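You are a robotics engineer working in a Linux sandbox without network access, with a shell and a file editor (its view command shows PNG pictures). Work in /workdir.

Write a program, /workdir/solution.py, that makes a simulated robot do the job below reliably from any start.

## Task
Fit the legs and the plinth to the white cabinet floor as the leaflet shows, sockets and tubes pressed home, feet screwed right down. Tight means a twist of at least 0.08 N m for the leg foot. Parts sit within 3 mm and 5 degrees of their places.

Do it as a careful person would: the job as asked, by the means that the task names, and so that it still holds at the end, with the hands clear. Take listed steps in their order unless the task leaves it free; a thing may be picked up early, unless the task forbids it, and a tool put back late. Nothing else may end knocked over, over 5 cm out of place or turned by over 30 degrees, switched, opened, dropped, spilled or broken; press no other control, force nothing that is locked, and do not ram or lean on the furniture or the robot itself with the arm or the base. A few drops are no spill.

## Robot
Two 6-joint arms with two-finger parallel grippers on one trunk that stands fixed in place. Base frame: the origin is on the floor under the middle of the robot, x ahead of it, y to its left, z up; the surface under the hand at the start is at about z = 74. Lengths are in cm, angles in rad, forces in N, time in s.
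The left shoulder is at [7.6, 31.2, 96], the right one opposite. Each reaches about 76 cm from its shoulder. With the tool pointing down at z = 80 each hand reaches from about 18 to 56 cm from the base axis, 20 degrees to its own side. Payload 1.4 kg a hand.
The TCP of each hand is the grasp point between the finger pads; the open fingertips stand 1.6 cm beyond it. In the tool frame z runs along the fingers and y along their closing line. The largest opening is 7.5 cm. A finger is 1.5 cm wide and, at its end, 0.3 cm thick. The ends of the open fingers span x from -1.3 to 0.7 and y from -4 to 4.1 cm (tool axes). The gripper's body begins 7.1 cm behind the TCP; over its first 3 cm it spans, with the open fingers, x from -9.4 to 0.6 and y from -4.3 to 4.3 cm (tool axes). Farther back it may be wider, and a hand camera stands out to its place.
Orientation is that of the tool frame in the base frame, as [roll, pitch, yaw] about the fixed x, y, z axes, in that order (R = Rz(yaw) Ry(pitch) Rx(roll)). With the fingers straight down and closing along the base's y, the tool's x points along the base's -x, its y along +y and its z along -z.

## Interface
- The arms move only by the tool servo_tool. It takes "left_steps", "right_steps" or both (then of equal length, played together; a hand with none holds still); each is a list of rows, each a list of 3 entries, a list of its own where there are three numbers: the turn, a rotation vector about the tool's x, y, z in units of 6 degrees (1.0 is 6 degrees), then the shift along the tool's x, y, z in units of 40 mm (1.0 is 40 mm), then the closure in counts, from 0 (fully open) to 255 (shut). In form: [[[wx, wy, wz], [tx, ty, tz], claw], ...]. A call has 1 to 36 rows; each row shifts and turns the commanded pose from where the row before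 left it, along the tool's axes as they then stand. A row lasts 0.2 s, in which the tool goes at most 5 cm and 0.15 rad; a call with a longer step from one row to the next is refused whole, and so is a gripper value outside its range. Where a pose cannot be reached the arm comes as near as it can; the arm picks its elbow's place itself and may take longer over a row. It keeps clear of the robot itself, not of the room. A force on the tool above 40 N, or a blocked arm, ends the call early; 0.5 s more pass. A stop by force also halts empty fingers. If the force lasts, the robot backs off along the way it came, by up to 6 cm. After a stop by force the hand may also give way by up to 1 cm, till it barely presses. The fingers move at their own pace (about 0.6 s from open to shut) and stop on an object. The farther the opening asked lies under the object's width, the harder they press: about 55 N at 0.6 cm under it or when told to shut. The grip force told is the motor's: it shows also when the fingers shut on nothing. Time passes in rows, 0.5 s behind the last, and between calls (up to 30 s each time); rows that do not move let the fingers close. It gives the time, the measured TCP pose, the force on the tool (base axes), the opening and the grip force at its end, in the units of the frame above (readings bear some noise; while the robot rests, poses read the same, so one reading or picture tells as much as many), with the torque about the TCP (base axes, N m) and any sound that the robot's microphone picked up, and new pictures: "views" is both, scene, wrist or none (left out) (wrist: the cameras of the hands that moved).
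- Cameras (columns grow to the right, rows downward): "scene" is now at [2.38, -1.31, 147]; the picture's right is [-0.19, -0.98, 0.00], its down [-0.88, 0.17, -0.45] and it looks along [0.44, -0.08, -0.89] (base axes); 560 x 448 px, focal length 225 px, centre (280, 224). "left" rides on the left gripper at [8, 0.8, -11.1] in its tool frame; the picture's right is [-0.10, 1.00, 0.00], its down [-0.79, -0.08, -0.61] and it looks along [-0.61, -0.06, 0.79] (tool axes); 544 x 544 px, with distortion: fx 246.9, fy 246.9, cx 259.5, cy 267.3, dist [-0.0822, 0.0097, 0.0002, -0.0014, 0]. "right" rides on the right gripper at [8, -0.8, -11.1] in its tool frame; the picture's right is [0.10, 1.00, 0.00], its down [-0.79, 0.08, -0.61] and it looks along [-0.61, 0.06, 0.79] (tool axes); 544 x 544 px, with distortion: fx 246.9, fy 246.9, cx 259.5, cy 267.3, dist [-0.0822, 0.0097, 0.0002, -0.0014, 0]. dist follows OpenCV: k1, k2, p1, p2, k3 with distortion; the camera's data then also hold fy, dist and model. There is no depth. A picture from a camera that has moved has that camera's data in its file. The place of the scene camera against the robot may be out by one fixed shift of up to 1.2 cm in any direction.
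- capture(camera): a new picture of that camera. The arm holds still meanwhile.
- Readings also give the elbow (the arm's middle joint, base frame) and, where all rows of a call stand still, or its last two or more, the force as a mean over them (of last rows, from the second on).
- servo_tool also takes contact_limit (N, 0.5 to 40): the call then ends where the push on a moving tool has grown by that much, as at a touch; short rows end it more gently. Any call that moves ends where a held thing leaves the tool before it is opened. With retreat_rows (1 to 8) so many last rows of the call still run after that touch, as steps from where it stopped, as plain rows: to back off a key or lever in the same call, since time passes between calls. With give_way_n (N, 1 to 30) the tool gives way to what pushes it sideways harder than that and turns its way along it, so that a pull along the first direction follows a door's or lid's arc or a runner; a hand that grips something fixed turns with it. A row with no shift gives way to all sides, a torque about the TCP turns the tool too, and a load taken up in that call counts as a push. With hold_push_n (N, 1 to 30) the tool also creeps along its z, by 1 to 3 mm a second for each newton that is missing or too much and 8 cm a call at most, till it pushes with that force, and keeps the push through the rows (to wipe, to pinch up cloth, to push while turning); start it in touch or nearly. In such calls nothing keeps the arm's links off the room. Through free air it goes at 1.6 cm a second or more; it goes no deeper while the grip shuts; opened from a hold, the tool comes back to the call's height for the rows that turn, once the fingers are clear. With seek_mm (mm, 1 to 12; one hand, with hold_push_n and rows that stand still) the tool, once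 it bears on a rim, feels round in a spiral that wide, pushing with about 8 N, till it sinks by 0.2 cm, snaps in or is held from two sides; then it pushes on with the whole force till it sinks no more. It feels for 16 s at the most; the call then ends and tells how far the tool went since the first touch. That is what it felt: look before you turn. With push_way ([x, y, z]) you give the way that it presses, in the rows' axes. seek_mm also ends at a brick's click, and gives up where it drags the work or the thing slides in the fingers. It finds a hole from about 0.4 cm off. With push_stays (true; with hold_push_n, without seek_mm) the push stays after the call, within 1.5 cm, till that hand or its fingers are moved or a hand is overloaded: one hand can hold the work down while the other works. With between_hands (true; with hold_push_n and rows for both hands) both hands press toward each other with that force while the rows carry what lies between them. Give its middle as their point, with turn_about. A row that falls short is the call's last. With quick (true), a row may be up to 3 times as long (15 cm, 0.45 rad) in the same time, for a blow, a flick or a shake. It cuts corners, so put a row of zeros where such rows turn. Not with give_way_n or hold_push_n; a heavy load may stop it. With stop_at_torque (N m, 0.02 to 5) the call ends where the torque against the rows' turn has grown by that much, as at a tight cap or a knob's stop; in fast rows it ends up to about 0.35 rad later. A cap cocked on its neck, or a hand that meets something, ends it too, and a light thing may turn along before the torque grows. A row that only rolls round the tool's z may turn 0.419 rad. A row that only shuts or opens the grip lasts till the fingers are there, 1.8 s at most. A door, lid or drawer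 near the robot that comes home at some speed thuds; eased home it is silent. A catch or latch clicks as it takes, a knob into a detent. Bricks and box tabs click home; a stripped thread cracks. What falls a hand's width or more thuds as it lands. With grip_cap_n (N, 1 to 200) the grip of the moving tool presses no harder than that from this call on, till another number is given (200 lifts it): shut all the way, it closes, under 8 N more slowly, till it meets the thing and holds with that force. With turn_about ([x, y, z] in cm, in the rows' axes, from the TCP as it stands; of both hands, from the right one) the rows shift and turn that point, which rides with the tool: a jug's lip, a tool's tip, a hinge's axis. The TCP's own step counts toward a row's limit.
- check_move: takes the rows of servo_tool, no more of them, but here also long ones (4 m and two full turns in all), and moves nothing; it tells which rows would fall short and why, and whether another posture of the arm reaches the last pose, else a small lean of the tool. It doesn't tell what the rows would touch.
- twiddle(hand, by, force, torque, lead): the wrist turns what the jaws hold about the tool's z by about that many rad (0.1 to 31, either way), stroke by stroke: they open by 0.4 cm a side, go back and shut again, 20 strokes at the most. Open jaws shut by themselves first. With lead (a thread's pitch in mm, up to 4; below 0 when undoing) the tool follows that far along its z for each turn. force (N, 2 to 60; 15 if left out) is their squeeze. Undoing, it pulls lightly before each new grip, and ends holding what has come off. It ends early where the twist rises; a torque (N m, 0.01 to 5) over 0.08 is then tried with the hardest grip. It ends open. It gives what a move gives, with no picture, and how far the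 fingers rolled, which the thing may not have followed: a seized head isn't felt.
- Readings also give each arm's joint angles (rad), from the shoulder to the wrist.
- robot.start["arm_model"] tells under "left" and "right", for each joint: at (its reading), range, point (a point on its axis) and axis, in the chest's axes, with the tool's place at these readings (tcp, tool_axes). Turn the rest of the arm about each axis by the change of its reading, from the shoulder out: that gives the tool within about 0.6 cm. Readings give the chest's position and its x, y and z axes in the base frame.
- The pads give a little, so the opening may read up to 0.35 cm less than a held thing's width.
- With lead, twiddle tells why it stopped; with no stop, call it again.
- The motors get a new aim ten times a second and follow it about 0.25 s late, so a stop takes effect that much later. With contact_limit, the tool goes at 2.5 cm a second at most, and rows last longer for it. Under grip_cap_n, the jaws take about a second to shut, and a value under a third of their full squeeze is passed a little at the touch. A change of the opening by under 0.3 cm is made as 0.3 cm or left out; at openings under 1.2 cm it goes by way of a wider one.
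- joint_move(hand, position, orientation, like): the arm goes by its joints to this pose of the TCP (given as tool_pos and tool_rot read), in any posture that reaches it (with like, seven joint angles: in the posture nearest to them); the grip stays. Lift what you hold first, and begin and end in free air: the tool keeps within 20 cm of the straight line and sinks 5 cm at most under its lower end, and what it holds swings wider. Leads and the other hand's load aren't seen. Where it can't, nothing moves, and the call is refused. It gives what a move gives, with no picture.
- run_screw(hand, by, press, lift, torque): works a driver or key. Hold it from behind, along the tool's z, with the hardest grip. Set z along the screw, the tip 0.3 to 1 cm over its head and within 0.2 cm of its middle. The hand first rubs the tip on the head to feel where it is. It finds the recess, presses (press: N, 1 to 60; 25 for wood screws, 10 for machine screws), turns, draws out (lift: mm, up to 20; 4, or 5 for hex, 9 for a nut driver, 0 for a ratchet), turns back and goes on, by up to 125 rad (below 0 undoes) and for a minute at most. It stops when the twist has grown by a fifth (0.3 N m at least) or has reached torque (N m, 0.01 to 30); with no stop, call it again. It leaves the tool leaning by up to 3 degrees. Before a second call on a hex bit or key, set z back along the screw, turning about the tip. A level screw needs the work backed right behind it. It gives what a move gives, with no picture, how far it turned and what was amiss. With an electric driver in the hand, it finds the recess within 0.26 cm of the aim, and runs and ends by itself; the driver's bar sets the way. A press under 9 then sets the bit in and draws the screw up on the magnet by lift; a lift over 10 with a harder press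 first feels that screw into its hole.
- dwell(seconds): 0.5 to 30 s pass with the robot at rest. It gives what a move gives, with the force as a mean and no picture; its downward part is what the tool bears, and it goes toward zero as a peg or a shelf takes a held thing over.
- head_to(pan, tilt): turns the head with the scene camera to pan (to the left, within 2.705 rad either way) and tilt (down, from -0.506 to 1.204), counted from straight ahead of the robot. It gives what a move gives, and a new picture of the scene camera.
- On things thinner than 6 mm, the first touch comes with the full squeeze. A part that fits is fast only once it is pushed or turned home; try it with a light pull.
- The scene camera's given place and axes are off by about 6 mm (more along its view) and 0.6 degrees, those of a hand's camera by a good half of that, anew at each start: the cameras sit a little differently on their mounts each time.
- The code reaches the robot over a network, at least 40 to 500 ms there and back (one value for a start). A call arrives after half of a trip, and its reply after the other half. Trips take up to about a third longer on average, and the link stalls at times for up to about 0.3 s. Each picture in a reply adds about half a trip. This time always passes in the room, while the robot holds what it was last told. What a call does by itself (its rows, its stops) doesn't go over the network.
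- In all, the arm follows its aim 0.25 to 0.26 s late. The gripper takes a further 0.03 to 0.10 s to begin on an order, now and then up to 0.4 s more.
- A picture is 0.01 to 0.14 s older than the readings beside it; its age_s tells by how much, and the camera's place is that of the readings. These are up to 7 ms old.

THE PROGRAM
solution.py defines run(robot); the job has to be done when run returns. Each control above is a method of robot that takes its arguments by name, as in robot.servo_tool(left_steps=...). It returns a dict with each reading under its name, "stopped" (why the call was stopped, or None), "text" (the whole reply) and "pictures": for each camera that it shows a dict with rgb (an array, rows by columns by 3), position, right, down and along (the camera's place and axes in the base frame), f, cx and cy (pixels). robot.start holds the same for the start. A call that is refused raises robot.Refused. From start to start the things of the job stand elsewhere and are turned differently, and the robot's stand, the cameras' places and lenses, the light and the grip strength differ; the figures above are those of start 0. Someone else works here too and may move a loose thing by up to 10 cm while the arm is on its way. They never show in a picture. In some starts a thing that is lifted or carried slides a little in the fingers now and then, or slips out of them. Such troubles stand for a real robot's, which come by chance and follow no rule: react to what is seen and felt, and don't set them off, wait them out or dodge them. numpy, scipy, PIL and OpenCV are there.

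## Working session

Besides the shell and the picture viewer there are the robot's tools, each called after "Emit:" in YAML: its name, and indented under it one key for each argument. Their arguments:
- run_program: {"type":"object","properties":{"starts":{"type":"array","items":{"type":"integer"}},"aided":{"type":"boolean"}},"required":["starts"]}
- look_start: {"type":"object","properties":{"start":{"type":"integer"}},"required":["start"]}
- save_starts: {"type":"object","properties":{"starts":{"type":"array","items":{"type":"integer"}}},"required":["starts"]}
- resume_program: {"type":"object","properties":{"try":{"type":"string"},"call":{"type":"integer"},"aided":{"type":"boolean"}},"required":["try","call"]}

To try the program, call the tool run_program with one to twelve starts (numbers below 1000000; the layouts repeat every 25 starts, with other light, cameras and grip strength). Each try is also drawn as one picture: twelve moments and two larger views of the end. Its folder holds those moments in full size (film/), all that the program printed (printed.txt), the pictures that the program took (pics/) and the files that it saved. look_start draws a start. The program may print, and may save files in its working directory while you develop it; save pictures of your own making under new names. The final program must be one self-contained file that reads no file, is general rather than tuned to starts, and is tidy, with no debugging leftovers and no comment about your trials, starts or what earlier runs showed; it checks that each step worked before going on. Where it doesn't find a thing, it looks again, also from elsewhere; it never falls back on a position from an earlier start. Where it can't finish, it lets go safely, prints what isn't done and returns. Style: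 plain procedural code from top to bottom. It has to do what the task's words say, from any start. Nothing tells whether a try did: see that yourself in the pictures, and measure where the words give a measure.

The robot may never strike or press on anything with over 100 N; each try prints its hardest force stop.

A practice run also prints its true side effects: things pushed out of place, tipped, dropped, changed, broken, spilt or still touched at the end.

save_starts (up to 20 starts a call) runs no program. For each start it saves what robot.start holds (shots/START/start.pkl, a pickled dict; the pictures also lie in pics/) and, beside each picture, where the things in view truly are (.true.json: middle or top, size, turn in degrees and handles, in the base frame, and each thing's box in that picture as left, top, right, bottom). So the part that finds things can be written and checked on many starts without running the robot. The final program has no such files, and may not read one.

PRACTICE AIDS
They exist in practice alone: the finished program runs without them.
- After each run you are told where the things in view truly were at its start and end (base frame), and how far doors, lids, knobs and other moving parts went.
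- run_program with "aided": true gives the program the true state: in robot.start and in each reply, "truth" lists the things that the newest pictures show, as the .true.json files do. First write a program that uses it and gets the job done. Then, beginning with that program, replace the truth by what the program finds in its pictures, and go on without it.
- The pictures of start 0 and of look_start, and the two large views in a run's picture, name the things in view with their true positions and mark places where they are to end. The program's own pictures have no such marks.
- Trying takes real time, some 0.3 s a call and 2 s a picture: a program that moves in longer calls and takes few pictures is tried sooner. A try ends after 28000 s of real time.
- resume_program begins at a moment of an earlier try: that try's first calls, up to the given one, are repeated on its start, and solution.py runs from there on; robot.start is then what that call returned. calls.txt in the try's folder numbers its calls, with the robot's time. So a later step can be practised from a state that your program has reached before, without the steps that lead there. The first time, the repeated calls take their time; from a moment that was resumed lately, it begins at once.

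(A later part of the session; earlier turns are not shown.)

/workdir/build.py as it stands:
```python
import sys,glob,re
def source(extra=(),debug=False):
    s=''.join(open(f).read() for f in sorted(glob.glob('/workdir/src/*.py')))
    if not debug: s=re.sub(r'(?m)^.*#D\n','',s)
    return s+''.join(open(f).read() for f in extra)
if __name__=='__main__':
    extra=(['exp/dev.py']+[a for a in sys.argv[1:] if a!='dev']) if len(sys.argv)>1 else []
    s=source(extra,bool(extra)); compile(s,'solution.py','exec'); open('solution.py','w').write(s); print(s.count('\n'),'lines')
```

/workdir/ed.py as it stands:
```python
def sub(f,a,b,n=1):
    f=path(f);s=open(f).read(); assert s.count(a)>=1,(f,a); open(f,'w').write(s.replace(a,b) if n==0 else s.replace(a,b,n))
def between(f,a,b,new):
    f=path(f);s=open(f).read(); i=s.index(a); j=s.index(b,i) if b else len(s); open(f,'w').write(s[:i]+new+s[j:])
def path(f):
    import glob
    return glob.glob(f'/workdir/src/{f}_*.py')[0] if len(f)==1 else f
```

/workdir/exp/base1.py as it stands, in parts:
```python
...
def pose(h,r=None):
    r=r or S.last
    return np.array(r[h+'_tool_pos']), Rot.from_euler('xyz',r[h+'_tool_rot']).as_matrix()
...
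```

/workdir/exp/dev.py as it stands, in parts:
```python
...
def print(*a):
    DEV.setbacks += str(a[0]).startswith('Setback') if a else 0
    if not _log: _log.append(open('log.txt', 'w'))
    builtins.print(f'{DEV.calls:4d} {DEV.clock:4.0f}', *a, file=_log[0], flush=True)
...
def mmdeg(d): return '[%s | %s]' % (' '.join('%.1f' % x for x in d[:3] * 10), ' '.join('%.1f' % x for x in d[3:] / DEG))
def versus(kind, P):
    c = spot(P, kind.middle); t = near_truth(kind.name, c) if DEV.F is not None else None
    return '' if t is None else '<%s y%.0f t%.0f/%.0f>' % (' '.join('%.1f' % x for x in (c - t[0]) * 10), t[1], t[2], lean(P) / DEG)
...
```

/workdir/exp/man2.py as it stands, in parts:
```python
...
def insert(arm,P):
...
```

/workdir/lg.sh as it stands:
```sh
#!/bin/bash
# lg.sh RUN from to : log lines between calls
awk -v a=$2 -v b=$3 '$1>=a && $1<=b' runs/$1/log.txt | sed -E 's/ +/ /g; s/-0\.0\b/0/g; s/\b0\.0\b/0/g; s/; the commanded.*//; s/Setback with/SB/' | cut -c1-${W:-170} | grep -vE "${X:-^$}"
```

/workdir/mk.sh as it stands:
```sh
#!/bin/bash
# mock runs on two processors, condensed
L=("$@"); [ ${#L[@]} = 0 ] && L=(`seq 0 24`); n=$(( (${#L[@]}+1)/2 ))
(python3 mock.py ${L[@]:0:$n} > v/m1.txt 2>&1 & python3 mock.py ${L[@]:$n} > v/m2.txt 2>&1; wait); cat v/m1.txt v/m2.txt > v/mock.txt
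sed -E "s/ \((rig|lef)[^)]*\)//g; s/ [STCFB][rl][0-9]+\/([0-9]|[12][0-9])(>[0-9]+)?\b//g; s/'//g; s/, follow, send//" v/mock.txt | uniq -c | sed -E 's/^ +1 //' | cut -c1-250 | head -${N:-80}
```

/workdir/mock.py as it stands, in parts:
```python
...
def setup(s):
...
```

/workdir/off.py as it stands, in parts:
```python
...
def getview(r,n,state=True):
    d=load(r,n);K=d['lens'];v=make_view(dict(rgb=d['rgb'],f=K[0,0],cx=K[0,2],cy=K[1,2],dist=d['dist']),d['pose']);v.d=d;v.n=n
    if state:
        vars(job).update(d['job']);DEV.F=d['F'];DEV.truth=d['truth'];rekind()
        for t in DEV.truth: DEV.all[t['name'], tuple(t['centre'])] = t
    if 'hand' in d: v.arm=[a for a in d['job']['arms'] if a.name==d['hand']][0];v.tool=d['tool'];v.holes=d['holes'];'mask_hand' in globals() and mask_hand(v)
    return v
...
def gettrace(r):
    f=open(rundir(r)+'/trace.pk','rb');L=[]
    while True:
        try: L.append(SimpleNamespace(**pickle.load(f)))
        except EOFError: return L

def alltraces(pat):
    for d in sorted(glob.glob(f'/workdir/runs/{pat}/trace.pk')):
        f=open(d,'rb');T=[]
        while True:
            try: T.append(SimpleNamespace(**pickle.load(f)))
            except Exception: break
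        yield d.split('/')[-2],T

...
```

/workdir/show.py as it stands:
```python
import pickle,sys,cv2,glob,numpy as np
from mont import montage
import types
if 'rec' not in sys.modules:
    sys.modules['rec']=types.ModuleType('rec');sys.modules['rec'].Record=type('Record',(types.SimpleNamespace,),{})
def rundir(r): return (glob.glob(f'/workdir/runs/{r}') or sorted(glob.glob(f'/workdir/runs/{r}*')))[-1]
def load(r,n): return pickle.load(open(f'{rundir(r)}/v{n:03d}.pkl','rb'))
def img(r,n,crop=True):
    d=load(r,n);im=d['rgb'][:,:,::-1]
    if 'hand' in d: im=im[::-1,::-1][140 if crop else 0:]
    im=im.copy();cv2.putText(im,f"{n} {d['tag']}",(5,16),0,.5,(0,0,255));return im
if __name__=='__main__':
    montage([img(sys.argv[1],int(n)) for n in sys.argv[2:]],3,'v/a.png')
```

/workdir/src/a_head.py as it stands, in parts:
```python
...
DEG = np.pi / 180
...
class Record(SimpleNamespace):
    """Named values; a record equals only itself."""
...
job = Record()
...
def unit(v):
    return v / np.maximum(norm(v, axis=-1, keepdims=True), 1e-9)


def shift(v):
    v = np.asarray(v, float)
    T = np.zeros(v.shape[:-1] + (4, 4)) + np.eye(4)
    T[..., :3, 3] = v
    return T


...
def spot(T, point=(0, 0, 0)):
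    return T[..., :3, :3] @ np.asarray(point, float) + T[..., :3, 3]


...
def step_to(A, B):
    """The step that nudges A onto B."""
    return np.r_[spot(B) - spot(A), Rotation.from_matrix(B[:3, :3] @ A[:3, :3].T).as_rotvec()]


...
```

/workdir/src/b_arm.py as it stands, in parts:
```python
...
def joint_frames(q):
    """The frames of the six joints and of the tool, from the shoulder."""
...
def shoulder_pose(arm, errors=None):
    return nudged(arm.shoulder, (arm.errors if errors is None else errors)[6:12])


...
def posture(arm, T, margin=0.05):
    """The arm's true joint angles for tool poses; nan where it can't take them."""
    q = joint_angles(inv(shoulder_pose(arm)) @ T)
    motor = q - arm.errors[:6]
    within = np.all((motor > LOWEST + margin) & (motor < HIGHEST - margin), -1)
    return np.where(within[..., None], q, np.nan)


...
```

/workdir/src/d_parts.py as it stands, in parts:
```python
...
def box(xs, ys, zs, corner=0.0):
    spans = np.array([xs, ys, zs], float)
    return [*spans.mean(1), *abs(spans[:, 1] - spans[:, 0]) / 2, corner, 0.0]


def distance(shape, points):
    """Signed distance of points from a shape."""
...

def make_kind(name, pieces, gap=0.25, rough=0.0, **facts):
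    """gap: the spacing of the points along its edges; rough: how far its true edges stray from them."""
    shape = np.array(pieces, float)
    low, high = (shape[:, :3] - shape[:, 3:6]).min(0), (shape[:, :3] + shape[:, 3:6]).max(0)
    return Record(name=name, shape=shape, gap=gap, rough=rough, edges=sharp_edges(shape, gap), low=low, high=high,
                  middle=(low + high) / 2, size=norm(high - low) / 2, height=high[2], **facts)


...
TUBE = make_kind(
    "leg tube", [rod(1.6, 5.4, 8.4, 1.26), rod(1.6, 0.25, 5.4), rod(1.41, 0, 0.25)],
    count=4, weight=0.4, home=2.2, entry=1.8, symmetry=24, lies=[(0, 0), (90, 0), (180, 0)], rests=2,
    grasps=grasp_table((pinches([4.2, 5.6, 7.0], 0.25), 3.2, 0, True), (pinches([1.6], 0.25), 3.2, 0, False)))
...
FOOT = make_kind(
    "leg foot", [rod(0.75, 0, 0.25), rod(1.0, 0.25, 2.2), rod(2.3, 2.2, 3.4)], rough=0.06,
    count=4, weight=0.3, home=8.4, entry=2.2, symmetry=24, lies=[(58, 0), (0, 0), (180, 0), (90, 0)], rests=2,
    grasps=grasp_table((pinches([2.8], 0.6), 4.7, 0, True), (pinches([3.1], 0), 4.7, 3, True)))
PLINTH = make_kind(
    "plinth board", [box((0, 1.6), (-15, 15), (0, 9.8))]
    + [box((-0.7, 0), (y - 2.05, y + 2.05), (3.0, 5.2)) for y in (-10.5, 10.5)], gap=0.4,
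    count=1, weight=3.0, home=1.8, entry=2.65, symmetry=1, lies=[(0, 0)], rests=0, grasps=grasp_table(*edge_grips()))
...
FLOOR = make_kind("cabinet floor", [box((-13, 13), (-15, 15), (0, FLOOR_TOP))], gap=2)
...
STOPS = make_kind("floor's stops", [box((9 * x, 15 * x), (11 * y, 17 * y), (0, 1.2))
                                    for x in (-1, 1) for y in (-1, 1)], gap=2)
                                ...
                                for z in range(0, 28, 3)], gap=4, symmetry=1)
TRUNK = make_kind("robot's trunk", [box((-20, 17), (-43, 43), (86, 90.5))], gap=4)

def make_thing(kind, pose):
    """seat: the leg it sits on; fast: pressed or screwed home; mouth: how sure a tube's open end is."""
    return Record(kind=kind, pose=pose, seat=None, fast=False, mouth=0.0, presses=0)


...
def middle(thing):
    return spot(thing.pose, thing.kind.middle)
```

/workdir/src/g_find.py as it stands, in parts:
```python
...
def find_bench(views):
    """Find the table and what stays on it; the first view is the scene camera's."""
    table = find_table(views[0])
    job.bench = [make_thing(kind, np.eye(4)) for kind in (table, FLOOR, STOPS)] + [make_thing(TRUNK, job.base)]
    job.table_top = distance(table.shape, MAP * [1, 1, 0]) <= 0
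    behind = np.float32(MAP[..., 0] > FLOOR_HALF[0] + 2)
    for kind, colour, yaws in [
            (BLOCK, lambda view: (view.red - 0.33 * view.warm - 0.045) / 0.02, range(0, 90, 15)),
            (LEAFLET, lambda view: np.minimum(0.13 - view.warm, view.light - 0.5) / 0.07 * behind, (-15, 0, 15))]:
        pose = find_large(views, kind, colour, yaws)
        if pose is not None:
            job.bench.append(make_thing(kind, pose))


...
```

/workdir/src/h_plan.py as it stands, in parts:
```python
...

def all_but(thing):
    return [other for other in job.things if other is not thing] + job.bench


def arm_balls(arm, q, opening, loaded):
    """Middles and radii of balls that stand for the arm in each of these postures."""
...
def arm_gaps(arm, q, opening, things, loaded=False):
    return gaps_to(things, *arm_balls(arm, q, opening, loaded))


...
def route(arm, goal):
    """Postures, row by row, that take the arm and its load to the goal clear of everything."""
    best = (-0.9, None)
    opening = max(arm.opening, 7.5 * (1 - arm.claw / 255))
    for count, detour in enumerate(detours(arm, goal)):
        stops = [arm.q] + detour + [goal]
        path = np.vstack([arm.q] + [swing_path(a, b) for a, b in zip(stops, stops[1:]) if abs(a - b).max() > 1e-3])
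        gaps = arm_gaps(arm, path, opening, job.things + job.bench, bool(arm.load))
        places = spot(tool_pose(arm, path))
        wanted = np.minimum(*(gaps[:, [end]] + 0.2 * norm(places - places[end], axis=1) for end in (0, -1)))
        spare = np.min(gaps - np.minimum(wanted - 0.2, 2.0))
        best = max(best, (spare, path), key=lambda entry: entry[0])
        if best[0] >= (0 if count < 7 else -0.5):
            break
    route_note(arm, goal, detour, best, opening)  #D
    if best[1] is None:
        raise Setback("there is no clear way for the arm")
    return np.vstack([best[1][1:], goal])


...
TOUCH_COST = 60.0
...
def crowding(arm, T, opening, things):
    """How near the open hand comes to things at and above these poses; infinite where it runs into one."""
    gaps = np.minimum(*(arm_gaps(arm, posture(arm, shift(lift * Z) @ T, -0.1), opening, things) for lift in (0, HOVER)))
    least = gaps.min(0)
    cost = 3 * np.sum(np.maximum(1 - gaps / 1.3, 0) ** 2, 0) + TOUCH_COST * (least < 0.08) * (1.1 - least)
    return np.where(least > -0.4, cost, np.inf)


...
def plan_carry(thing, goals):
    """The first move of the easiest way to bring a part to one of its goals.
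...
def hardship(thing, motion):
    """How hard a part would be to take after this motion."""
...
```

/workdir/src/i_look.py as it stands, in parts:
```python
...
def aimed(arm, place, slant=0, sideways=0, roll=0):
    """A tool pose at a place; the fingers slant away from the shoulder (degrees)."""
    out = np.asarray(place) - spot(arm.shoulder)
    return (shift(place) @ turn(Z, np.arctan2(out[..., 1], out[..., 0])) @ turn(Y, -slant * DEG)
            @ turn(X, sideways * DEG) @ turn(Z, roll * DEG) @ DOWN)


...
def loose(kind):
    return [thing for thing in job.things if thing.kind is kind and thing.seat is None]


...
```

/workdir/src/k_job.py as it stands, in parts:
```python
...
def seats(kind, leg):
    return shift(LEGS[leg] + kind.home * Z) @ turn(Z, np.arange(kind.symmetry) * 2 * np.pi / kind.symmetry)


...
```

View /workdir/v/a.png

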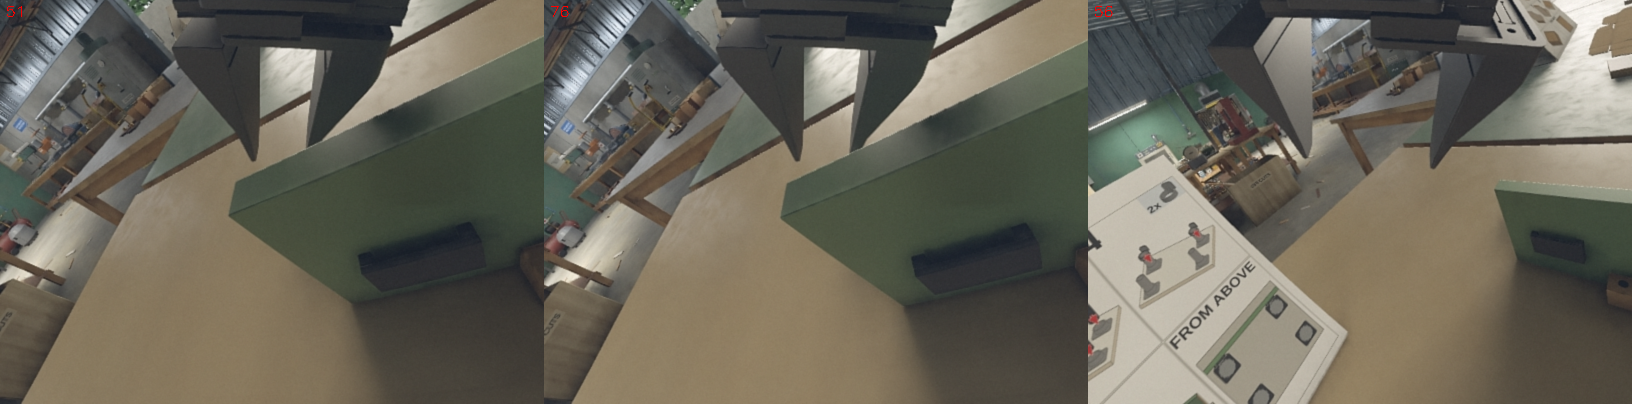

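```bash
cd /workdir && cat off.py | cut -c1-200 && cat > body.py <<'EOF'
import sys
exec(open('off.py').read())
import glob
bad=[];ok=[]
for d in sorted(glob.glob('runs/02[6-9]*')):
    r=d[5:]
    try: getview(r,10)
    except Exception as e: continue
    T=[b for b in job.bench if b.kind.name=="robot's trunk"][0]
    for t in gettrace(r):
        arm=[a for a in job.arms if a.name==t['hand']][0]
        fr=arm.root@joint_frames(t['motor'][None])
        keep=arm.errors,arm.shoulder;arm.errors=arm.errors*0;arm.shoulder=arm.root
        q=np.vstack([t['motor'],t['commands']])
        P,R=arm_balls(arm,q,t['opening'],False);arm.errors,arm.shoulder=keep
        g=distance(TRUNK.shape,P)-R
        if "robot's body" in t['text']:
            k=g[0].argmin();k2=np.unravel_index(g[1:].argmin(),g[1:].shape)
            bad.append(1);print(r,t['call'],t['hand'][0],'meas %.1f ball %d'%(g[0].min(),k-len(R)),P[0,k].round(),'cmd %.1f ball %d'%(g[1:].min(),k2[1]-len(R)),t['motor'].round(1),re.findall(r'short by [\d.]+',t['text']))
        else:
            k2=np.unravel_index(g[1:].argmin(),g[1:].shape)
            ok.append((g[1:].min().round(1),int(k2[1]-len(R)),r,t['call']))
print(sorted(ok)[:25])
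EOF
python3 body.py | cut -c1-1200 | awk 'NR%2==1 || /^\[/' | head -50
```

```text
import build,pickle,json,time,sys,glob
from show import load,rundir,img,montage
import builtins
exec(build.source(['exp/dev.py'],True));print=builtins.print
job.bench=[];np.set_printoptions(precision=2,suppress=True,linewidth=200)
def getview(r,n,state=True):
    d=load(r,n);K=d['lens'];v=make_view(dict(rgb=d['rgb'],f=K[0,0],cx=K[0,2],cy=K[1,2],dist=d['dist']),d['pose']);v.d=d;v.n=n
    if state:
        vars(job).update(d['job']);DEV.F=d['F'];DEV.truth=d['truth'];rekind()
        for t in DEV.truth: DEV.all[t['name'], tuple(t['centre'])] = t
    if 'hand' in d: v.arm=[a for a in d['job']['arms'] if a.name==d['hand']][0];v.tool=d['tool'];v.holes=d['holes'];'mask_hand' in globals() and mask_hand(v)
    return v
def zoom(v,c,half=3.5,N=400,gamma=.7):
    o=spot(v.pose);z=unit(np.array(c,float)-o);x=unit(np.cross(z,Z+1e-3*X));y=np.cross(z,x)
    w=SimpleNamespace(pose=frame(x,y,z,o),dist=np.zeros(5));f=N/2/half*norm(c-o);w.lens=np.array([[f,0,N/2],[0,f,N/2],[0,0,1]])
    g=(np.arange(N)-N/2)/f;P=o+10*(z+g[None,:,None]*x+g[:,None,None]*y)
    im=cv2.remap(v.rgb,project(v,P).astype(np.float32),None,cv2.INTER_CUBIC);lo,hi=np.percentile(im,[.5,99.9])
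    w.im=np.ascontiguousarray((np.clip((im-lo*.9)/(hi-lo*.9),0,1)**gamma*255).astype(np.uint8)[:,:,::-1]);return w
def dots(w,P,col=(0,0,255)):
    for u in project(w,np.array(P,float).reshape(-1,3)): cv2.circle(w.im,tuple((np.clip(u,-1e4,1e4)*16).astype(int).tolist()),12,col,-1,cv2.LINE_AA,4)
def ortho(v,z,x0,x1,y0,y1,ppc,grid=5):
    xs=np.arange(x1,x0,-1/ppc);ys=np.arange(y1,y0,-1/ppc)
    im=sample(v.rgb,project(v,plane_grid(xs,ys,z)));im=np.ascontiguousarray(((im/255).clip(0,1)**.75*255).astype(np.uint8)[:,:,::-1])
    for x in np.arange(np.ceil(x0/grid)*grid,x1,grid):
        cv2.putText(im,'%g'%x,(0,int((x1-x)*ppc)+4),0,.35,(255,0,0))
        for y in np.arange(np.ceil(y0/grid)*grid,y1,grid): cv2.circle(im,(int(round((y1-y)*ppc)),int(round((x1-x)*ppc))),1,(0,0,255),-1)
    for y in np.arange(np.ceil(y0/grid)*grid,y1,grid): cv2.putText(im,'%g'%y,(int((y1-y)*ppc)-10,10),0,.35,(255,0,0))
    return im

def draw(w,kind,T,col=(0,0,255)): dots(w,apply(T,outline(kind,spot(inv(T),spot(w.pose)))[:,:3]),col)

def gettrace(r):
    f=open(rundir(r)+'/trace.pk','rb');L=[]
    while True:
        try: L.append(SimpleNamespace(**pickle.load(f)))
        except EOFError: return L

def alltraces(pat):
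    for d in sorted(glob.glob(f'/workdir/runs/{pat}/trace.pk')):
        f=open(d,'rb');T=[]
        while True:
            try: T.append(SimpleNamespace(**pickle.load(f)))
            except Exception: break
        yield d.split('/')[-2],T

def desync(t):
    J=joint_rates(t.motor); tau=-(np.array(t.force)@J[:3]/100+np.array(t.moment)@J[3:])
    return t.commands[-1]-t.motor-tau/STIFFNESSTraceback (most recent call last):
  File "/workdir/body.py", line 11, in <module>
    arm=[a for a in job.arms if a.name==t['hand']][0]
                                        ~^^^^^^^^
TypeError: 'types.SimpleNamespace' object is not subscriptable
```

```bash
cd /workdir && cat > body.py <<'EOF'
import sys
exec(open('off.py').read())
bad=[];ok=[]
for r,T in alltraces('02[6-9]*'):
    for t in T:
        side=1 if t.hand=='left' else -1
        arm=Record(shoulder=shift([6,30*side,96]),errors=np.zeros(30))
        q=np.vstack([t.motor,t.commands])
        P,R=arm_balls(arm,q,t.opening,False)
        g=distance(TRUNK.shape,P)-R
        k2=np.unravel_index(g[1:].argmin(),g[1:].shape)
        if "robot's body" in t.text:
            k=g[0].argmin()
            bad.append((side,t.motor,t.opening));print(r[2:].replace('_start','/'),t.call,t.hand[0],'meas %.1f b%d'%(g[0].min(),k-len(R)),P[0,k].round(),'cmd %.1f b%d'%(g[1:].min(),k2[1]-len(R)),t.motor.round(1),re.findall(r'short by ([\d.]+)',t.text))
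        else:
            ok.append((float(g[1:].min().round(1)),int(k2[1]-len(R)),r[2:].replace('_start','/'),t.call))
print(sorted(ok)[:25])
EOF
python3 body.py | cut -c1-1000 | awk 'NR%2==1 || /^\[/' | head -50
```

```text
8/1 197 l meas 1.7 b-9 [20. 11. 83.] cmd -0.2 b-8 [-0.8  0.1  1.  -0.4  0.6 -0.5] ['1.5']
8/1 201 l meas 1.7 b-9 [20. 11. 83.] cmd -1.1 b-7 [-0.8  0.1  1.  -0.4  0.6 -0.5] ['3.1']
8/1 205 l meas 1.7 b-9 [20. 11. 83.] cmd -0.8 b-8 [-0.8  0.1  1.  -0.4  0.6 -0.5] ['3.1']
8/3 277 l meas -0.7 b-11 [20. -8. 91.] cmd -1.3 b-11 [-1.2  0.8  0.2  0.4  0.7  1.7] ['0.7']
9/10 637 r meas -0.1 b-30 [ 18. -14.  86.] cmd -1.2 b-30 [0.5 0.1 1.  0.3 0.5 1.6] ['0.6']
9/10 653 l meas -0.6 b-30 [ 18. -12.  91.] cmd -1.1 b-30 [-1.2  1.  -0.7  1.3 -0.   0.2] ['0.9']
9/10 658 l meas -0.1 b-30 [ 18. -11.  87.] cmd -0.7 b-17 [-1.2  1.  -0.5  1.2 -0.   0.2] ['1.3']
9/10 677 r meas -1.1 b-57 [17. -8. 88.] cmd -1.9 b-14 [ 1.   0.3  0.6  0.7 -0.  -0.4] ['0.6']
9/10 712 r meas -0.5 b-57 [18. -4. 90.] cmd -1.7 b-14 [ 1.1  0.6  0.1  1.2 -0.1 -0.3] ['3.6']
9/10 717 r meas -0.9 b-57 [17. -5. 87.] cmd -1.1 b-14 [ 1.1  0.7  0.2  1.1 -0.1 -0.3] ['0.7']
9/10 733 l meas -0.6 b-30 [ 18. -11.  90.] cmd -1.3 b-30 [-1.2  0.7 -0.2  0.8 -0.1  0.2] ['0.6']
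9/10 738 l meas -0.8 b-30 [ 18. -10.  87.] cmd -0.8 b-17 [-1.2  0.7 -0.1  0.7 -0.2  0.2] ['2.2']
9/13 424 r meas -0.0 b-57 [ 18. -24.  87.] cmd -0.9 b-57 [ 0.6  0.1  1.   0.7 -0.2 -0.8] ['0.4']
9/13 429 r meas -0.2 b-57 [ 18. -25.  87.] cmd -1.1 b-57 [ 0.6  0.1  1.   0.7 -0.2 -0.8] ['0.5']
9/13 445 r meas 0.1 b-30 [ 18. -33.  87.] cmd -0.8 b-30 [-0.4  0.1  1.   0.7  0.3  0.8] ['0.8']
9/13 538 l meas -1.6 b-9 [18. -8. 85.] cmd -2.0 b-8 [-1.2  0.6  0.3 -0.2  0.5 -0.4] ['0.7']
9/13 543 l meas -1.6 b-9 [18. -8. 85.] cmd -1.2 b-8 [-1.2  0.6  0.3 -0.2  0.5 -0.4] ['1.7']
9/13 574 l meas -1.2 b-29 [18. -8. 89.] cmd -1.7 b-29 [-1.3  0.8 -0.1  1.1  0.7  1.3] ['0.7']
9/13 584 l meas -1.2 b-29 [18. -8. 88.] cmd -1.6 b-29 [-1.3  0.8 -0.1  1.   0.7  1.3] ['0.3']
9/22 249 l meas -0.2 b-12 [19. -7. 93.] cmd -2.6 b-11 [-1.3  0.6  0.2  0.7  0.6  1.6] ['0.5']
9/22 253 l meas -0.3 b-12 [19. -7. 93.] cmd -3.8 b-11 [-1.3  0.6  0.2  0.7  0.6  1.6] ['0.9']
[(-2.0, -9, '9/13', 560), (-1.9, -9, '9/13', 562), (-1.9, -9, '9/13', 563), (-1.8, -29, '9/13', 568), (-1.8, -29, '9/13', 573), (-1.8, -29, '9/13', 578), (-1.8, -29, '9/13', 583), (-1.8, -9, '9/13', 561), (-1.7, -57, '9/10', 684), (-1.7, -29, '9/13', 567), (-1.7, -29, '9/13', 572), (-1.6, -57, '9/10', 683), (-1.6, -29, '9/13', 577), (-1.6, -29, '9/13', 582), (-1.6, -11, '8/1', 263), (-1.6, -11, '8/1', 264), (-1.6, -9, '9/13', 540), (-1.6, -9, '9/13', 545), (-1.6, -9, '9/13', 546), (-1.6, -9, '9/13', 547), (-1.6, -9, '9/13', 548), (-1.5, -57, '9/10', 724), (-1.5, -9, '9/10', 756), (-1.5, -9, '9/10', 757), (-1.4, -57, '9/10', 723)]
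```

```bash
cd /workdir && cat > /tmp/p.py <<'EOF'
import sys; sys.path.insert(0,'/workdir')
from ed import *
sub('d',"box((-20, 17), (-43, 43), (86, 90.5))","box((-20, 18), (-43, 43), (84.5, 92.5))")
sub('g',"""    job.bench = [make_thing(kind, np.eye(4)) for kind in (table, FLOOR, STOPS)] + [make_thing(TRUNK, job.base)]
""","""    job.bench = [make_thing(kind, np.eye(4)) for kind in (table, FLOOR, STOPS)]
    job.bench.append(make_thing(TRUNK, np.mean([shoulder_pose(arm) @ inv(arm.root) for arm in job.arms], 0)))
""")
EOF
python3 /tmp/p.py; cat > /tmp/t.py <<'EOF'
exec(open('off.py').read())
for s in (2,4,7,10,13,19,22,24):
    getview(f'029_start{s}',12)
    print(s,[mmdeg(step_to(job.base@shift([17,0,88]),shoulder_pose(a)@inv(a.root)@shift([17,0,88]))) for a in job.arms])
EOF
python3 /tmp/t.py; ./mk.sh 9 10 12 13 22 37 2>&1 | tail; cat exp/e22.py
```

```text
2 ['[18.0 -3.4 -2.0 | 0.2 -1.0 -0.0]', '[23.9 -5.6 -2.9 | 0.1 -0.9 -0.1]']
4 ['[10.1 -7.8 -1.1 | 0.0 -0.8 0.5]', '[23.4 -2.3 -3.0 | -0.1 -0.4 1.4]']
7 ['[-10.2 2.3 5.1 | 0.0 -0.7 -0.1]', '[0.8 -1.7 -0.7 | -0.0 -1.0 -0.3]']
10 ['[9.0 -3.2 -2.3 | 0.0 -1.0 -0.1]', '[28.9 3.6 -2.3 | 0.1 -0.8 0.7]']
13 ['[29.4 1.5 -2.7 | 0.0 -0.9 0.0]', '[12.6 -1.9 -2.9 | -0.1 -0.9 0.8]']
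19 ['[12.1 -3.6 -7.0 | -0.0 -0.9 0.2]', '[-10.3 -0.9 -0.7 | -0.0 -0.8 0.8]']
22 ['[16.8 5.0 -0.2 | -0.0 -0.8 -0.3]', '[0.2 1.9 -0.8 | -0.2 -0.6 -0.3]']
24 ['[19.0 8.6 -3.2 | 0.2 -1.1 0.8]', '[-4.0 5.8 -0.4 | -0.3 -1.3 0.1]']
13 [ 39.5 -14. ]  Fr35/84 
   HIT block -0.2 [set_part, bring, take, follow, follow_together]>35 
     10    Setback with leg foot 4: there is no leg foot that can be taken 
   Not done: leg foot 4, plinth board 1 24s/1027
22 [ 39.5 -14. ] [4, 4, 2, 3] Fr30/86>30 
     10    Setback with leg foot 4: there is no leg foot that can be taken 
   Not done: leg foot 4, plinth board 1 22s/1060
37 [ 39.5 -19. ] [4, 4, 2, 3] 
     10    Setback with leg foot 4: there is no leg foot that can be taken 
   Not done: leg foot 4, plinth board 1 20s/1054
def work():
    DEV.limit = 230; DEV.most = 6
    def out(t): return min(norm((middle(t) - spot(a.shoulder))[:2]) for a in job.arms)
    for kind in (TUBE, CLIP):
        done = []
        for _ in range(12):
            far = [t for t in loose(kind) if out(t) > 62 and all(norm(middle(t) - d) > 2 for d in done)]
            if not far: break
            t = min(far, key=out)
            try:
                plan = plan_carry(t, seats(kind, 1))
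                print('far', kind.name, middle(t).round(), 'r%.1f' % out(t), 'cost %.0f' % plan.cost)
                if plan.cost < TOUCH_COST:
                    if take(plan):
                        set_aside(plan.arm)
                    continue
                plan = plan_drag(t)
                if np.isinf(plan.cost): done.append(middle(t)); print('no drag')
                else: drag_nearer(plan)
            except Setback as why:
                print('Setback', why)
                try:
                    free_hands(); survey([], middle(t), 14)
                except Setback as why: print('Setback', why)
```

```bash
cd /workdir && sed -i 's/box((-20, 18), (-43, 43), (84.5, 92.5))/box((-20, 17), (-43, 43), (86, 91))/' src/d_parts.py && cat > /tmp/t.py <<'EOF'
import sys; sys.argv=['x']; sys.path.insert(0,'/workdir')
exec(open('mock.py').read().split("if __name__")[0])
for base in (13,10,22,9,12):
  for s in (base,base+25,base+50,base+75):
    F=setup(s);row=[]
    job.things=[t for t in job.things if t.kind in (FOOT,PLINTH)]
    for t in loose(FOOT):
        if (middle(t)+F)[0]<25:
            cs=[]
            for dx in (-.7,0,.7):
                job.bench[3].pose=shift(-F+dx*X)
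                cs.append('%.0f'%plan_carry(t,seats(FOOT,2)).cost)
            row.append(str((middle(t)+F)[:2].round())+' '+'/'.join(cs))
    builtins.print(s,*row)
EOF
python3 /tmp/t.py
```

```text
13 [ 22. -29.] 8/9/10 [ 21. -35.] 113/inf/inf
38 [ 22. -29.] 8/9/10 [ 21. -35.] inf/inf/inf
63 [ 22. -29.] 8/9/10 [ 21. -35.] inf/inf/inf
88 [ 22. -29.] 9/9/11 [ 21. -35.] 99/inf/inf
10 [ 21. -11.] 9/9/11
35 [ 21. -11.] 9/9/11
60 [ 21. -11.] 9/9/11
85 [ 21. -11.] 9/9/11
22 [ 22. -31.] 7/8/10
47 [ 22. -31.] 7/8/10
72 [ 22. -31.] 7/8/10
97 [ 22. -31.] 7/8/10
9 [ 22. -31.] 8/9/10
34 [ 22. -31.] 8/8/10
59 [ 22. -31.] 8/9/10
84 [ 22. -31.] 8/8/10
12 [ 22. -24.] 7/8/9
37 [ 22. -24.] 7/8/9
62 [ 22. -24.] 7/8/9
87 [ 22. -24.] 7/8/9
```

```bash
cd /workdir && W=150 ./lg.sh 029_start13 520 530; cat > /tmp/t.py <<'EOF'
exec(open('off.py').read())
getview('029_start13',100)
T=np.mean([shoulder_pose(arm) @ inv(arm.root) for arm in job.arms], 0)
for t in loose(FOOT):
    print(middle(t),t.pose[:3,2], spot(inv(T),middle(t)))
    for dx in (-2,-1.4,-1,-.7,0,.7):
        job.bench[3].pose=T@shift(dx*X)
        p=plan_carry(t,seats(FOOT,3))
        if np.isfinite(p.cost):
            th=job.things+job.bench;q=posture(p.arm,shift(np.outer([0,4],Z))@p.pick,-.1)
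            g=arm_gaps(p.arm,q,p.opening,th)
            print(dx,'%.0f'%p.cost,p.arm.name,p.moves,p.pick[:3,2],p.pick[:3,0],q[0],[(th[k].kind.name,g[k]) for k in range(len(th)) if g[k].min()<1])
        else: print(dx,'inf')
EOF
python3 /tmp/t.py; sed -n 112,131p src/d_parts.py
```

```text
 520 1520 close v101 0.75 cover 0.93 cal 0 0.92 1 [1.0 -0.5 0 | 0.1 0.1 0.9] <1.0 -0.7 -0.1 y-160 t58/58>
 523 1527 shut 4.71 [0 0.4 0.7 | -0.1 0 -0.2]
 526 1535 in hand v102 cal 0 0.87 2 still 0.82 [0.7 -0.2 -0.3 | 0 0 0] <0.9 -0.6 -0.4 y177 t58/58> slid 0.85 [0.5 -0.4 -1.5 | 0.4 0.7 -0.2] <0.9 -0.9 
 530 1544 take leg foot [-8. 0. 3.] left slant 53 moves 1 cost 10
[-18.2  -21.4    1.68] [-0.84  0.12  0.53] [ 19.38 -35.57  75.91]
-2 27 right 2 [-0.54 -0.19 -0.82] [-0.84  0.12  0.53] [-0.1   0.66  0.65  0.84 -0.24  0.04] [('leg foot', array([0.55, 1.5 ])), ('table', array([0.81, 4.  ])), ('cabinet floor', array([0.8 , 3.93])), ("floor's stops", array([0.17, 4.  ])), ("robot's trunk", array([0.51, 2.81])), ('block', array([0.19, 3.94]))]
-1.4 101 right 2 [-0.54 -0.19 -0.82] [-0.84  0.12  0.53] [-0.1   0.66  0.65  0.84 -0.24  0.04] [('leg foot', array([0.55, 1.5 ])), ('table', array([0.81, 4.  ])), ('cabinet floor', array([0.8 , 3.93])), ("floor's stops", array([0.17, 4.  ])), ("robot's trunk", array([-0.08,  2.49])), ('block', array([0.19, 3.94]))]
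-1 inf
-0.7 inf
0 inf
0.7 inf
def pinches(heights, depth, sides=24):
    """Tool poses that pinch a part across its axis, from so many sides and at all slants."""
    height, around, slant = (a.ravel() for a in np.meshgrid(heights, np.arange(sides) / sides, np.arange(72) * 5))
    return (shift(np.outer(height, Z)) @ turn(Z, around * 2 * np.pi) @ turn(Y, slant * DEG)
            @ shift([0.1 + 0.4 * depth, 0, depth - 0.85]))


def edge_grips():
    """Tool poses that take the plinth by its upper edge."""
    along, slant, height = (a.ravel() for a in np.meshgrid(np.arange(-6, 7), np.arange(-50, 51, 5), [7.5, 8.5]))
    poses = shift(np.outer(along, Y) + np.outer(height, Z) + 0.8 * X) @ turn(X, slant * DEG)
    return [(poses @ turn(Z, side * 90 * DEG) @ DOWN, 1.6, (along / 2) ** 2 + height - 7.5, True) for side in (-1, 1)]


def grasp_table(*sets):
    """Each set gives tool poses, the width they hold, their drawback and whether they can fit the part."""
    poses = np.concatenate([entry[0] for entry in sets])
    widths, drawbacks, fitting = (np.concatenate([np.broadcast_to(entry[k], len(entry[0])) for entry in sets])
                                  for k in (1, 2, 3))
    return Record(poses=poses, widths=widths, drawbacks=drawbacks, fitting=fitting)
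```

```bash
cd /workdir && sed -n 92,102p src/d_parts.py && cat > /tmp/p.py <<'EOF'
import sys; sys.path.insert(0,'/workdir')
from ed import *
sub('d',"box((-20, 17), (-43, 43), (86, 91))], gap=4)","box((-20, 15), (-41, 41), (87.5, 89))], gap=4, berth=3.0)")
sub('h',"""    cost = 3 * np.sum(np.maximum(1 - gaps / 1.3, 0) ** 2, 0) + TOUCH_COST * (least < 0.08) * (1.1 - least)
    return np.where(least > -0.4, cost, np.inf)
""","""    cost = 1.4 * np.sum(berths(things) * np.maximum(berths(things) - gaps, 0) ** 2, 0)
    return np.where(least > -0.4, cost + TOUCH_COST * (least < 0.08) * (1.1 - least), np.inf)
""")
sub('h',"""def all_but(thing):""","""def berths(things):
    return np.array([[thing.kind.berth] for thing in things])


def all_but(thing):""")
sub('h',"np.minimum(wanted - 0.2, 2.0))","np.minimum(wanted - 0.2, berths(job.things + job.bench) + 0.7))")
sub('d',"gap=0.25, rough=0.0, **facts","gap=0.25, rough=0.0, berth=1.3, **facts")
sub('d',"rough=rough,","rough=rough, berth=berth,")
EOF
python3 /tmp/p.py; cat > /tmp/t.py <<'EOF'
exec(open('off.py').read())
for r,n in (('029_start19',73),('029_start7',89),('029_start19',59)):
    getview(r,n)
    arm=job.arms[0]
    for t in loose(TUBE):
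        inward=(spot(shoulder_pose(arm))-middle(t))*[1,1,0]
        print(middle(t),t.pose[:3,2],norm(inward),versus(TUBE,t.pose),arm.errors[:6]/DEG,[(b.kind.name,spot(b.pose)) for b in job.bench[4:]],hardship(t,np.eye(4)))
    for z in (3.2,1.6):
      row=[]
      for slant in range(45,90,5):
        best=(0,0)
        for roll in (0,45,-45,60,-60,75,-75,90,-90,105,-105,115,-115):
            rs=np.arange(64,80,.25);tips=spot(shoulder_pose(arm))*[1,1,0]-np.outer(rs,unit(inward))+z*Z
            P=aimed(arm,tips,slant,0,roll)@shift(-1.6*Z);q=posture(arm,P,.03);ok=~np.isnan(q[:,0])
            if ok.any():
                g=arm_gaps(arm,q[ok],0,job.bench[:1])[0]
                if (g>0).any(): best=max(best,(float(rs[ok][g>0].max()),roll))
        row.append((slant,)+best)
      print(z,row)
EOF
python3 /tmp/t.py
```

```text
def make_kind(name, pieces, gap=0.25, rough=0.0, **facts):
    """gap: the spacing of the points along its edges; rough: how far its true edges stray from them."""
    shape = np.array(pieces, float)
    low, high = (shape[:, :3] - shape[:, 3:6]).min(0), (shape[:, :3] + shape[:, 3:6]).max(0)
    return Record(name=name, shape=shape, gap=gap, rough=rough, edges=sharp_edges(shape, gap), low=low, high=high,
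                  middle=(low + high) / 2, size=norm(high - low) / 2, height=high[2], **facts)


# ---------------------------------------------------------------- the parts and the bench

TABLE_HEIGHT = 74.0
[26.2 39.8  1.6] [-0.03 -1.    0.  ] 73.82310593475547 <1.0 1.0 -0.0 y-4 t90/90> [ 0.12  0.55 -0.16  2.26 -0.04  0.38] [('block', array([ -8.2, -28.6,   0. ])), ('leaflet', array([26.91,  4.33,  0.  ])), ('rack', array([  0.04, -42.25,   0.  ]))] 64.16728551284493
3.2 [(45, 72.75, 115), (50, 74.0, 115), (55, 75.0, 115), (60, 76.0, -115), (65, 76.25, 105), (70, 76.5, -90), (75, 76.75, -90), (80, 0, 0), (85, 0, 0)]
1.6 [(45, 72.75, -115), (50, 74.0, -115), (55, 74.5, 105), (60, 75.0, 90), (65, 75.75, -90), (70, 0, 0), (75, 0, 0), (80, 0, 0), (85, 0, 0)]
[27.2 34.6  1.6] [ 0.37 -0.93  0.  ] 78.22907090640501 <1.0 -1.0 -0.0 y21 t90/90> [-0.08  0.09 -0.34 -3.97 -0.69 -4.67] [('block', array([ -7.8, -28.6,   0. ])), ('leaflet', array([ 20.34, -10.03,   0.  ])), ('rack', array([  0.64, -42.05,   0.  ]))] 72.1958452657268
3.2 [(45, 72.75, 115), (50, 74.0, 115), (55, 75.0, 115), (60, 75.75, 115), (65, 76.25, 105), (70, 76.25, 90), (75, 76.5, 90), (80, 0, 0), (85, 0, 0)]
1.6 [(45, 72.5, 115), (50, 73.75, 115), (55, 74.5, 105), (60, 75.0, 90), (65, 75.5, 90), (70, 0, 0), (75, 0, 0), (80, 0, 0), (85, 0, 0)]
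[26.8 41.   1.6] [-0.67 -0.74 -0.  ] 74.39789680427698 <-0.0 -2.0 -0.0 y-40 t90/90> [ 0.12  0.49 -0.18  2.29 -0.04  0.39] [('block', array([ -8.2, -28.6,   0. ])), ('leaflet', array([26.91,  4.33,  0.  ])), ('rack', array([  0.04, -42.25,   0.  ]))] 54.47691546386094
3.2 [(45, 72.75, 115), (50, 74.0, 115), (55, 75.0, 115), (60, 76.0, -115), (65, 76.25, 105), (70, 76.5, -90), (75, 76.75, -90), (80, 0, 0), (85, 0, 0)]
1.6 [(45, 72.75, -115), (50, 74.0, -115), (55, 74.5, 105), (60, 75.0, 90), (65, 75.75, -90), (70, 0, 0), (75, 0, 0), (80, 0, 0), (85, 0, 0)]
```

```bash
cd /workdir && sed -n 3,13p src/f_fit.py && sed -n 51,60p src/f_fit.py && sed -n 90,104p src/f_fit.py; grep -h -A6 " drag " runs/02[4-9]*/log.txt | grep -E "drag|landed" | grep -A2 "drag leg" | grep -v "^--" | cut -c1-130 | head -60
```

```text
def in_sight(view, points, ignore=()):
    """Which points lie in the picture, with neither the hand nor a known thing before them."""
    clear = sample(view.free, project(view, points)[None])[0] > 0.99
    eye = spot(view.pose)
    for thing in job.things + job.bench + [arm.load for arm in job.arms if arm.load]:
        if thing not in ignore and clear.any():
            into = inv(thing.pose)
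            if norm(np.cross(unit(points - eye), middle(thing) - eye), axis=1).min() < thing.kind.size:
                clear &= ~blocked(thing.kind.shape, apply(into, points + 0.15 * unit(eye - points)), spot(into, eye))
    return clear

def seen_edges(view, kind, pose, ignore=()):
    """Points, directions and weights (7) of a part's edges in a view; its contour counts most."""
    eye = spot(inv(pose), spot(view.pose))
    edges = outline(kind, eye)
    edges = edges[in_sight(view, apply(pose, edges[:, :3]), ignore)]
    points, ways = edges[:, :3], edges[:, 3:]
    across = np.cross(ways, unit(eye - points))
    inner = np.all([blocked(kind.shape, 3 * (points + side * unit(across)) - 2 * eye, eye) for side in (-0.03, 0.03)], 0)
    return np.c_[apply(pose, points), ways @ pose[:3, :3].T, kind.gap * norm(across, axis=1) * np.where(inner, 0.3, 1)]

            wanted = np.sum(share * offsets, 2) @ slope - amounts
            steps = np.linalg.solve(known, wanted[..., None])[..., 0]
        found = pull.max(2) @ weights
        best = np.argmax(found - 0.1 * np.sum((amounts + steps) ** 2, 1))
        amounts = amounts + steps[best]
    return amounts, found[best] / weights.sum(), known[best]


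def fit(view, kind, pose, spread, ignore=()):
    """Fit a part to a picture; gives its pose and the share of its edges that were found."""
    sharpness = np.hypot(0.7, kind.rough * view.lens[0, 0] / norm(spot(pose) - spot(view.pose)))
    amounts, share, _ = align(view, seen_edges(view, kind, pose, ignore), spot(pose), spread, sharpness)
    return nudged(pose, amounts @ spread), share


 267  856 drag leg tube [28. 25.  2.] [-6.  8.  0.] slant 55 cost 13
 276  898 drag leg tube [28. 28.  2.] [-7.  1.  0.] slant 45 cost 21
 287  947 drag leg tube [28. 28.  2.] [-5. -5.  0.] slant 55 cost 13
 297  987 drag leg tube [28. 27.  2.] [-7. -2.  0.] slant 50 cost 21
 308 1030 drag leg tube [28. 27.  2.] [-6.  8.  0.] slant 50 cost 10
 323 1058 drag leg tube [28. 27.  2.] [-6.  8.  0.] slant 50 cost 14
 138  465 drag leg tube [18. 35.  2.] [-7. -7.  0.] slant 45 cost 32
 146  480 drag leg tube [16. 20.  2.] [-3.  9.  0.] slant 45 cost 27
 192  661 drag leg tube [26. 42.  2.] [-6.  8.  0.] slant 60 cost 27
 205  723 drag leg tube [24. 44.  2.] [-6. -8.  0.] slant 65 cost 29
 216  775 drag leg tube [26. 43.  2.] [-6.  8.  0.] slant 60 cost 28
 227  822 drag leg tube [26. 45.  2.] [-9. -4.  0.] slant 55 cost 1
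 237  867 drag leg tube [26. 45.  2.] [-9.  4.  0.] slant 55 cost 1
 247  908 drag leg tube [26. 45.  2.] [-9. -4.  0.] slant 55 cost 1
 257  957 drag leg tube [26. 45.  2.] [-9.  4.  0.] slant 55 cost 1
 260  967 drag leg tube [26. 45.  2.] [-9.  4.  0.] slant 55 cost 0
 271 1013 drag leg tube [26. 45.  2.] [-9. -4.  0.] slant 55 cost 2
 295 1132 drag leg tube [26. 45.  2.] [-9. -4.  0.] slant 65 cost 3
 305 1175 drag leg tube [25. 42.  2.] [-9.  4.  0.] slant 60 cost -1
 308 1186 drag leg tube [26. 43.  2.] [-9.  4.  0.] slant 55 cost 1
 317 1223 drag leg tube [25. 43.  2.] [-9. -4.  0.] slant 60 cost 0
 320 1237 drag leg tube [26. 43.  2.] [-9.  4.  0.] slant 55 cost 1
 339 1338 drag leg tube [26. 41.  2.] [-9.  5.  0.] slant 65 cost 3
 348 1373 drag leg tube [26. 44.  2.] [-9. -4.  0.] slant 65 cost 2
 357 1420 drag leg tube [25. 41.  2.] [-9.  5.  0.] slant 55 cost 3
 436 1629 drag leg tube [26. 29.  2.] [-8. -6.  0.] slant 70 cost 36
 450 1697 drag leg tube [27. 29.  2.] [-1. 10.  0.] slant 60 cost 40
 464 1771 drag leg tube [26. 30.  2.] [-1. 10.  0.] slant 65 cost 40
 476 1827 drag leg tube [29. 35.  2.] [-4. -9.  0.] slant 60 cost 40
 486 1872 drag leg tube [29. 35.  2.] [-1. 10.  0.] slant 65 cost 45
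 498 1926 drag leg tube [29. 35.  2.] [-1. 10.  0.] slant 65 cost 45
 253  810 drag plinth clip [19. -8.  2.] [  0. -10.   0.] slant 35 cost 16
 181  550 drag leg tube [20. 24.  2.] [-4.  9.  0.] slant 60 cost 33
 195  612 drag leg tube [21. 25.  2.] [-4.  9.  0.] slant 60 cost 30
 198  625 drag leg tube [21. 25.  2.] [-4.  9.  0.] slant 60 cost 31
 201  634 drag leg tube [21. 26.  2.] [-4.  9.  0.] slant 60 cost 16
 221  740 drag leg tube [21. 26.  2.] [-4.  9.  0.] slant 60 cost 34
 233  815 drag leg tube [26. 34.  2.] [-4. -9.  0.] slant 70 cost 52
 234  829 drag leg tube [25. 34.  2.] [-4. -9.  0.] slant 65 cost 45
 246  876 drag leg tube [21. 28.  2.] [-8. -6.  0.] slant 60 cost 9
 258  944 drag leg tube [22. 26.  2.] [-4.  9.  0.] slant 60 cost 15
 267  983 drag leg tube [22. 28.  2.] [-10.  -2.   0.] slant 60 cost 7
 278 1052 drag leg tube [26. 34.  2.] [-4. -9.  0.] slant 70 cost 52
 287 1086 drag leg tube [21. 27.  2.] [-8.  6.  0.] slant 55 cost 4
 299 1138 drag leg tube [21. 27.  2.] [-8.  6.  0.] slant 55 cost 4
 315 1208 drag leg tube [22. 28.  2.] [-8. -6.  0.] slant 60 cost 8
 318 1221 drag leg tube [21. 28.  2.] [-8. -6.  0.] slant 60 cost 8
 330 1284 drag leg tube [21. 28.  2.] [-8.  6.  0.] slant 55 cost 7
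 340 1331 drag leg tube [21. 28.  2.] [-8.  6.  0.] slant 55 cost 7
 358 1417 drag leg tube [22. 28.  2.] [-8.  6.  0.] slant 55 cost 6
 361 1427 drag leg tube [22. 28.  2.] [-8. -6.  0.] slant 50 cost 10
 373 1486 drag leg tube [21. 28.  2.] [-8.  6.  0.] slant 55 cost 8
 384 1532 drag leg tube [21. 28.  2.] [-8.  6.  0.] slant 55 cost 8
 394 1575 drag leg tube [21. 28.  2.] [-8.  6.  0.] slant 55 cost 8
 397 1585 drag leg tube [22. 28.  2.] [-8. -6.  0.] slant 50 cost 11
 410 1653 drag leg tube [21. 28.  2.] [-8. -6.  0.] slant 60 cost 8
 423 1721 drag leg tube [21. 27.  2.] [-8. -6.  0.] slant 60 cost 9
 441 1804 drag leg tube [21. 27.  2.] [-8.  6.  0.] slant 50 cost 9
  39  144 drag leg tube [18. 35.  2.] by [-8.  4.] turn -73 slant 40 cost 90
  43  157     landed [0.5 -0.3 5.9 | -0.1 -0.4 0.2] [-0.26  1.38 -0.91  0.37  0.06  1.62]
```

```bash
cd /workdir && for d in runs/02[7-9]*; do if grep -q "dragged" $d/log.txt; then echo == $d; grep -E " drag |landed|dragged| far " $d/log.txt | cut -c11-120 | sed 's/|.*//' | tr '\n' ' ' | sed 's/ drag /\ndrag /g' | sed 's/  */ /g' | grep dragged | cut -c1-230; fi; done
```

```text
== runs/027_start16
drag leg tube [18. 35. 2.] by [-8. 4.] turn -73 slant 40 cost 90 landed [0.5 -0.3 5.9 dragged <6.5 2.0 -0.1 y-100 t90/90> far leg tube [16. 37. 2.] r65.3 cost 22 far leg tube [15. 22. 2.] r67.8 cost 22 far plinth clip [ 23. -25. 2
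drag plinth clip [ 23. -25. 2.] by [-8. 5.] turn 0 slant 55 cost 10 landed [-0.6 -0.2 2.5 dragged <-17.9 0.1 -2.0 y92 t90/0> far plinth clip [ 17. -21. 2.] r65.7 cost 55 
== runs/027_start19
drag leg tube [26. 42. 2.] by [-5. -5.] turn 0 slant 50 cost 26 landed [0.8 -1.7 6.5 dragged <-24.6 -30.4 -0.1 y148 t90/90> far leg tube [25. 41. 2.] r72.8 cost inf
drag leg tube [25. 41. 2.] by [-4. -6.] turn 0 slant 50 cost 29 landed [2.3 -2.2 6.3 dragged <-14.1 -32.9 -0.1 y176 t90/90> far leg tube [23. 39. 2.] r70.9 cost inf 
== runs/027_start7
drag plinth clip [ 20. -35. 2.] by [-5. 5.] turn 0 slant 45 cost 98 landed [0.4 1.0 2.0 dragged <-10.9 18.3 -0.0 y-150 t0/0> far plinth clip [ 16. -33. 2.] r67.6 cost 22 far plinth clip [ 16. -33. 2.] r67.8 cost 105
drag plinth clip [ 16. -33. 2.] by [-10. -2.] turn 0 slant 45 cost 15 landed [-1.4 1.6 0.4 dragged <0.3 0.8 -0.1 y-127 t0/0> 
== runs/028_start16
drag leg tube [18. 35. 2.] by [-8. 4.] turn -73 slant 40 cost 87 landed [-0.2 1.4 2.2 dragged <-9.7 5.9 -0.1 y-100 t90/90>
drag plinth clip [ 23. -25. 2.] by [-7. -2.] turn 0 slant 60 cost 9 landed [-0.8 1.0 -1.2 dragged <-37.0 -10.4 -0.1 y-80 t0/0>
drag plinth clip [ 21. -26. 2.] by [-10. 1.] turn 0 slant 50 cost 9 landed [-1.0 1.0 0.8 dragged <-26.6 -1.7 -0.1 y-80 t0/0> 
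== runs/028_start20
drag plinth clip [ 19. -17. 2.] by [ -2. -10.] turn 0 slant 40 cost 17 landed [1.0 -1.0 3.3 dragged <-34.7 -17.1 -0.1 y43 t0/0> 
== runs/029_start19
drag leg tube [26. 42. 2.] by [-5. -5.] turn 0 slant 60 cost 24 landed [2.1 -1.0 8.5 dragged <-48.0 -35.0 -0.1 y-40 t90/90>
drag leg tube [27. 41. 2.] by [-5. -5.] turn 0 slant 65 cost 23 landed [0.8 -1.1 3.7 dragged <-46.4 -36.9 -0.2 y-33 t90/90>
drag leg tube [28. 40. 2.] by [-4. -6.] turn 0 slant 65 cost 26 landed [2.9 -1.9 8.5 dragged <-18.2 -41.5 -0.1 y-4 t90/90> 
== runs/029_start2
drag plinth clip [19. -8. 2.] by [ 0. -10.] turn 0 slant 40 cost 17 landed [1.8 -0.5 2.2 dragged <3.6 10.7 -0.0 y-173 t0/0> 
== runs/029_start7
drag leg tube [20. 24. 2.] by [-3. -3.] turn 0 slant 60 cost 31 landed [3.1 -2.2 8.6 dragged <7.2 -11.7 -0.0 y-53 t90/90>
drag leg tube [17. 23. 2.] by [-3. 4.] turn -45 slant 55 cost 89 landed [0.3 -1.8 1.0 dragged <4.5 -7.4 -0.1 y103 t90/90>
drag leg tube [27. 34. 2.] by [-3. 6.] turn 0 slant 75 cost 261 landed [0.6 1.6 -1.0 dragged <-21.9 54.3 -0.4 y21 t90/90>
drag leg tube [26. 34. 2.] by [-3. 6.] turn 0 slant 75 cost 256 landed [-6.0 1.1 -27.5 dragged <-26.7 53.5 -0.1 y21 t90/90> 
```

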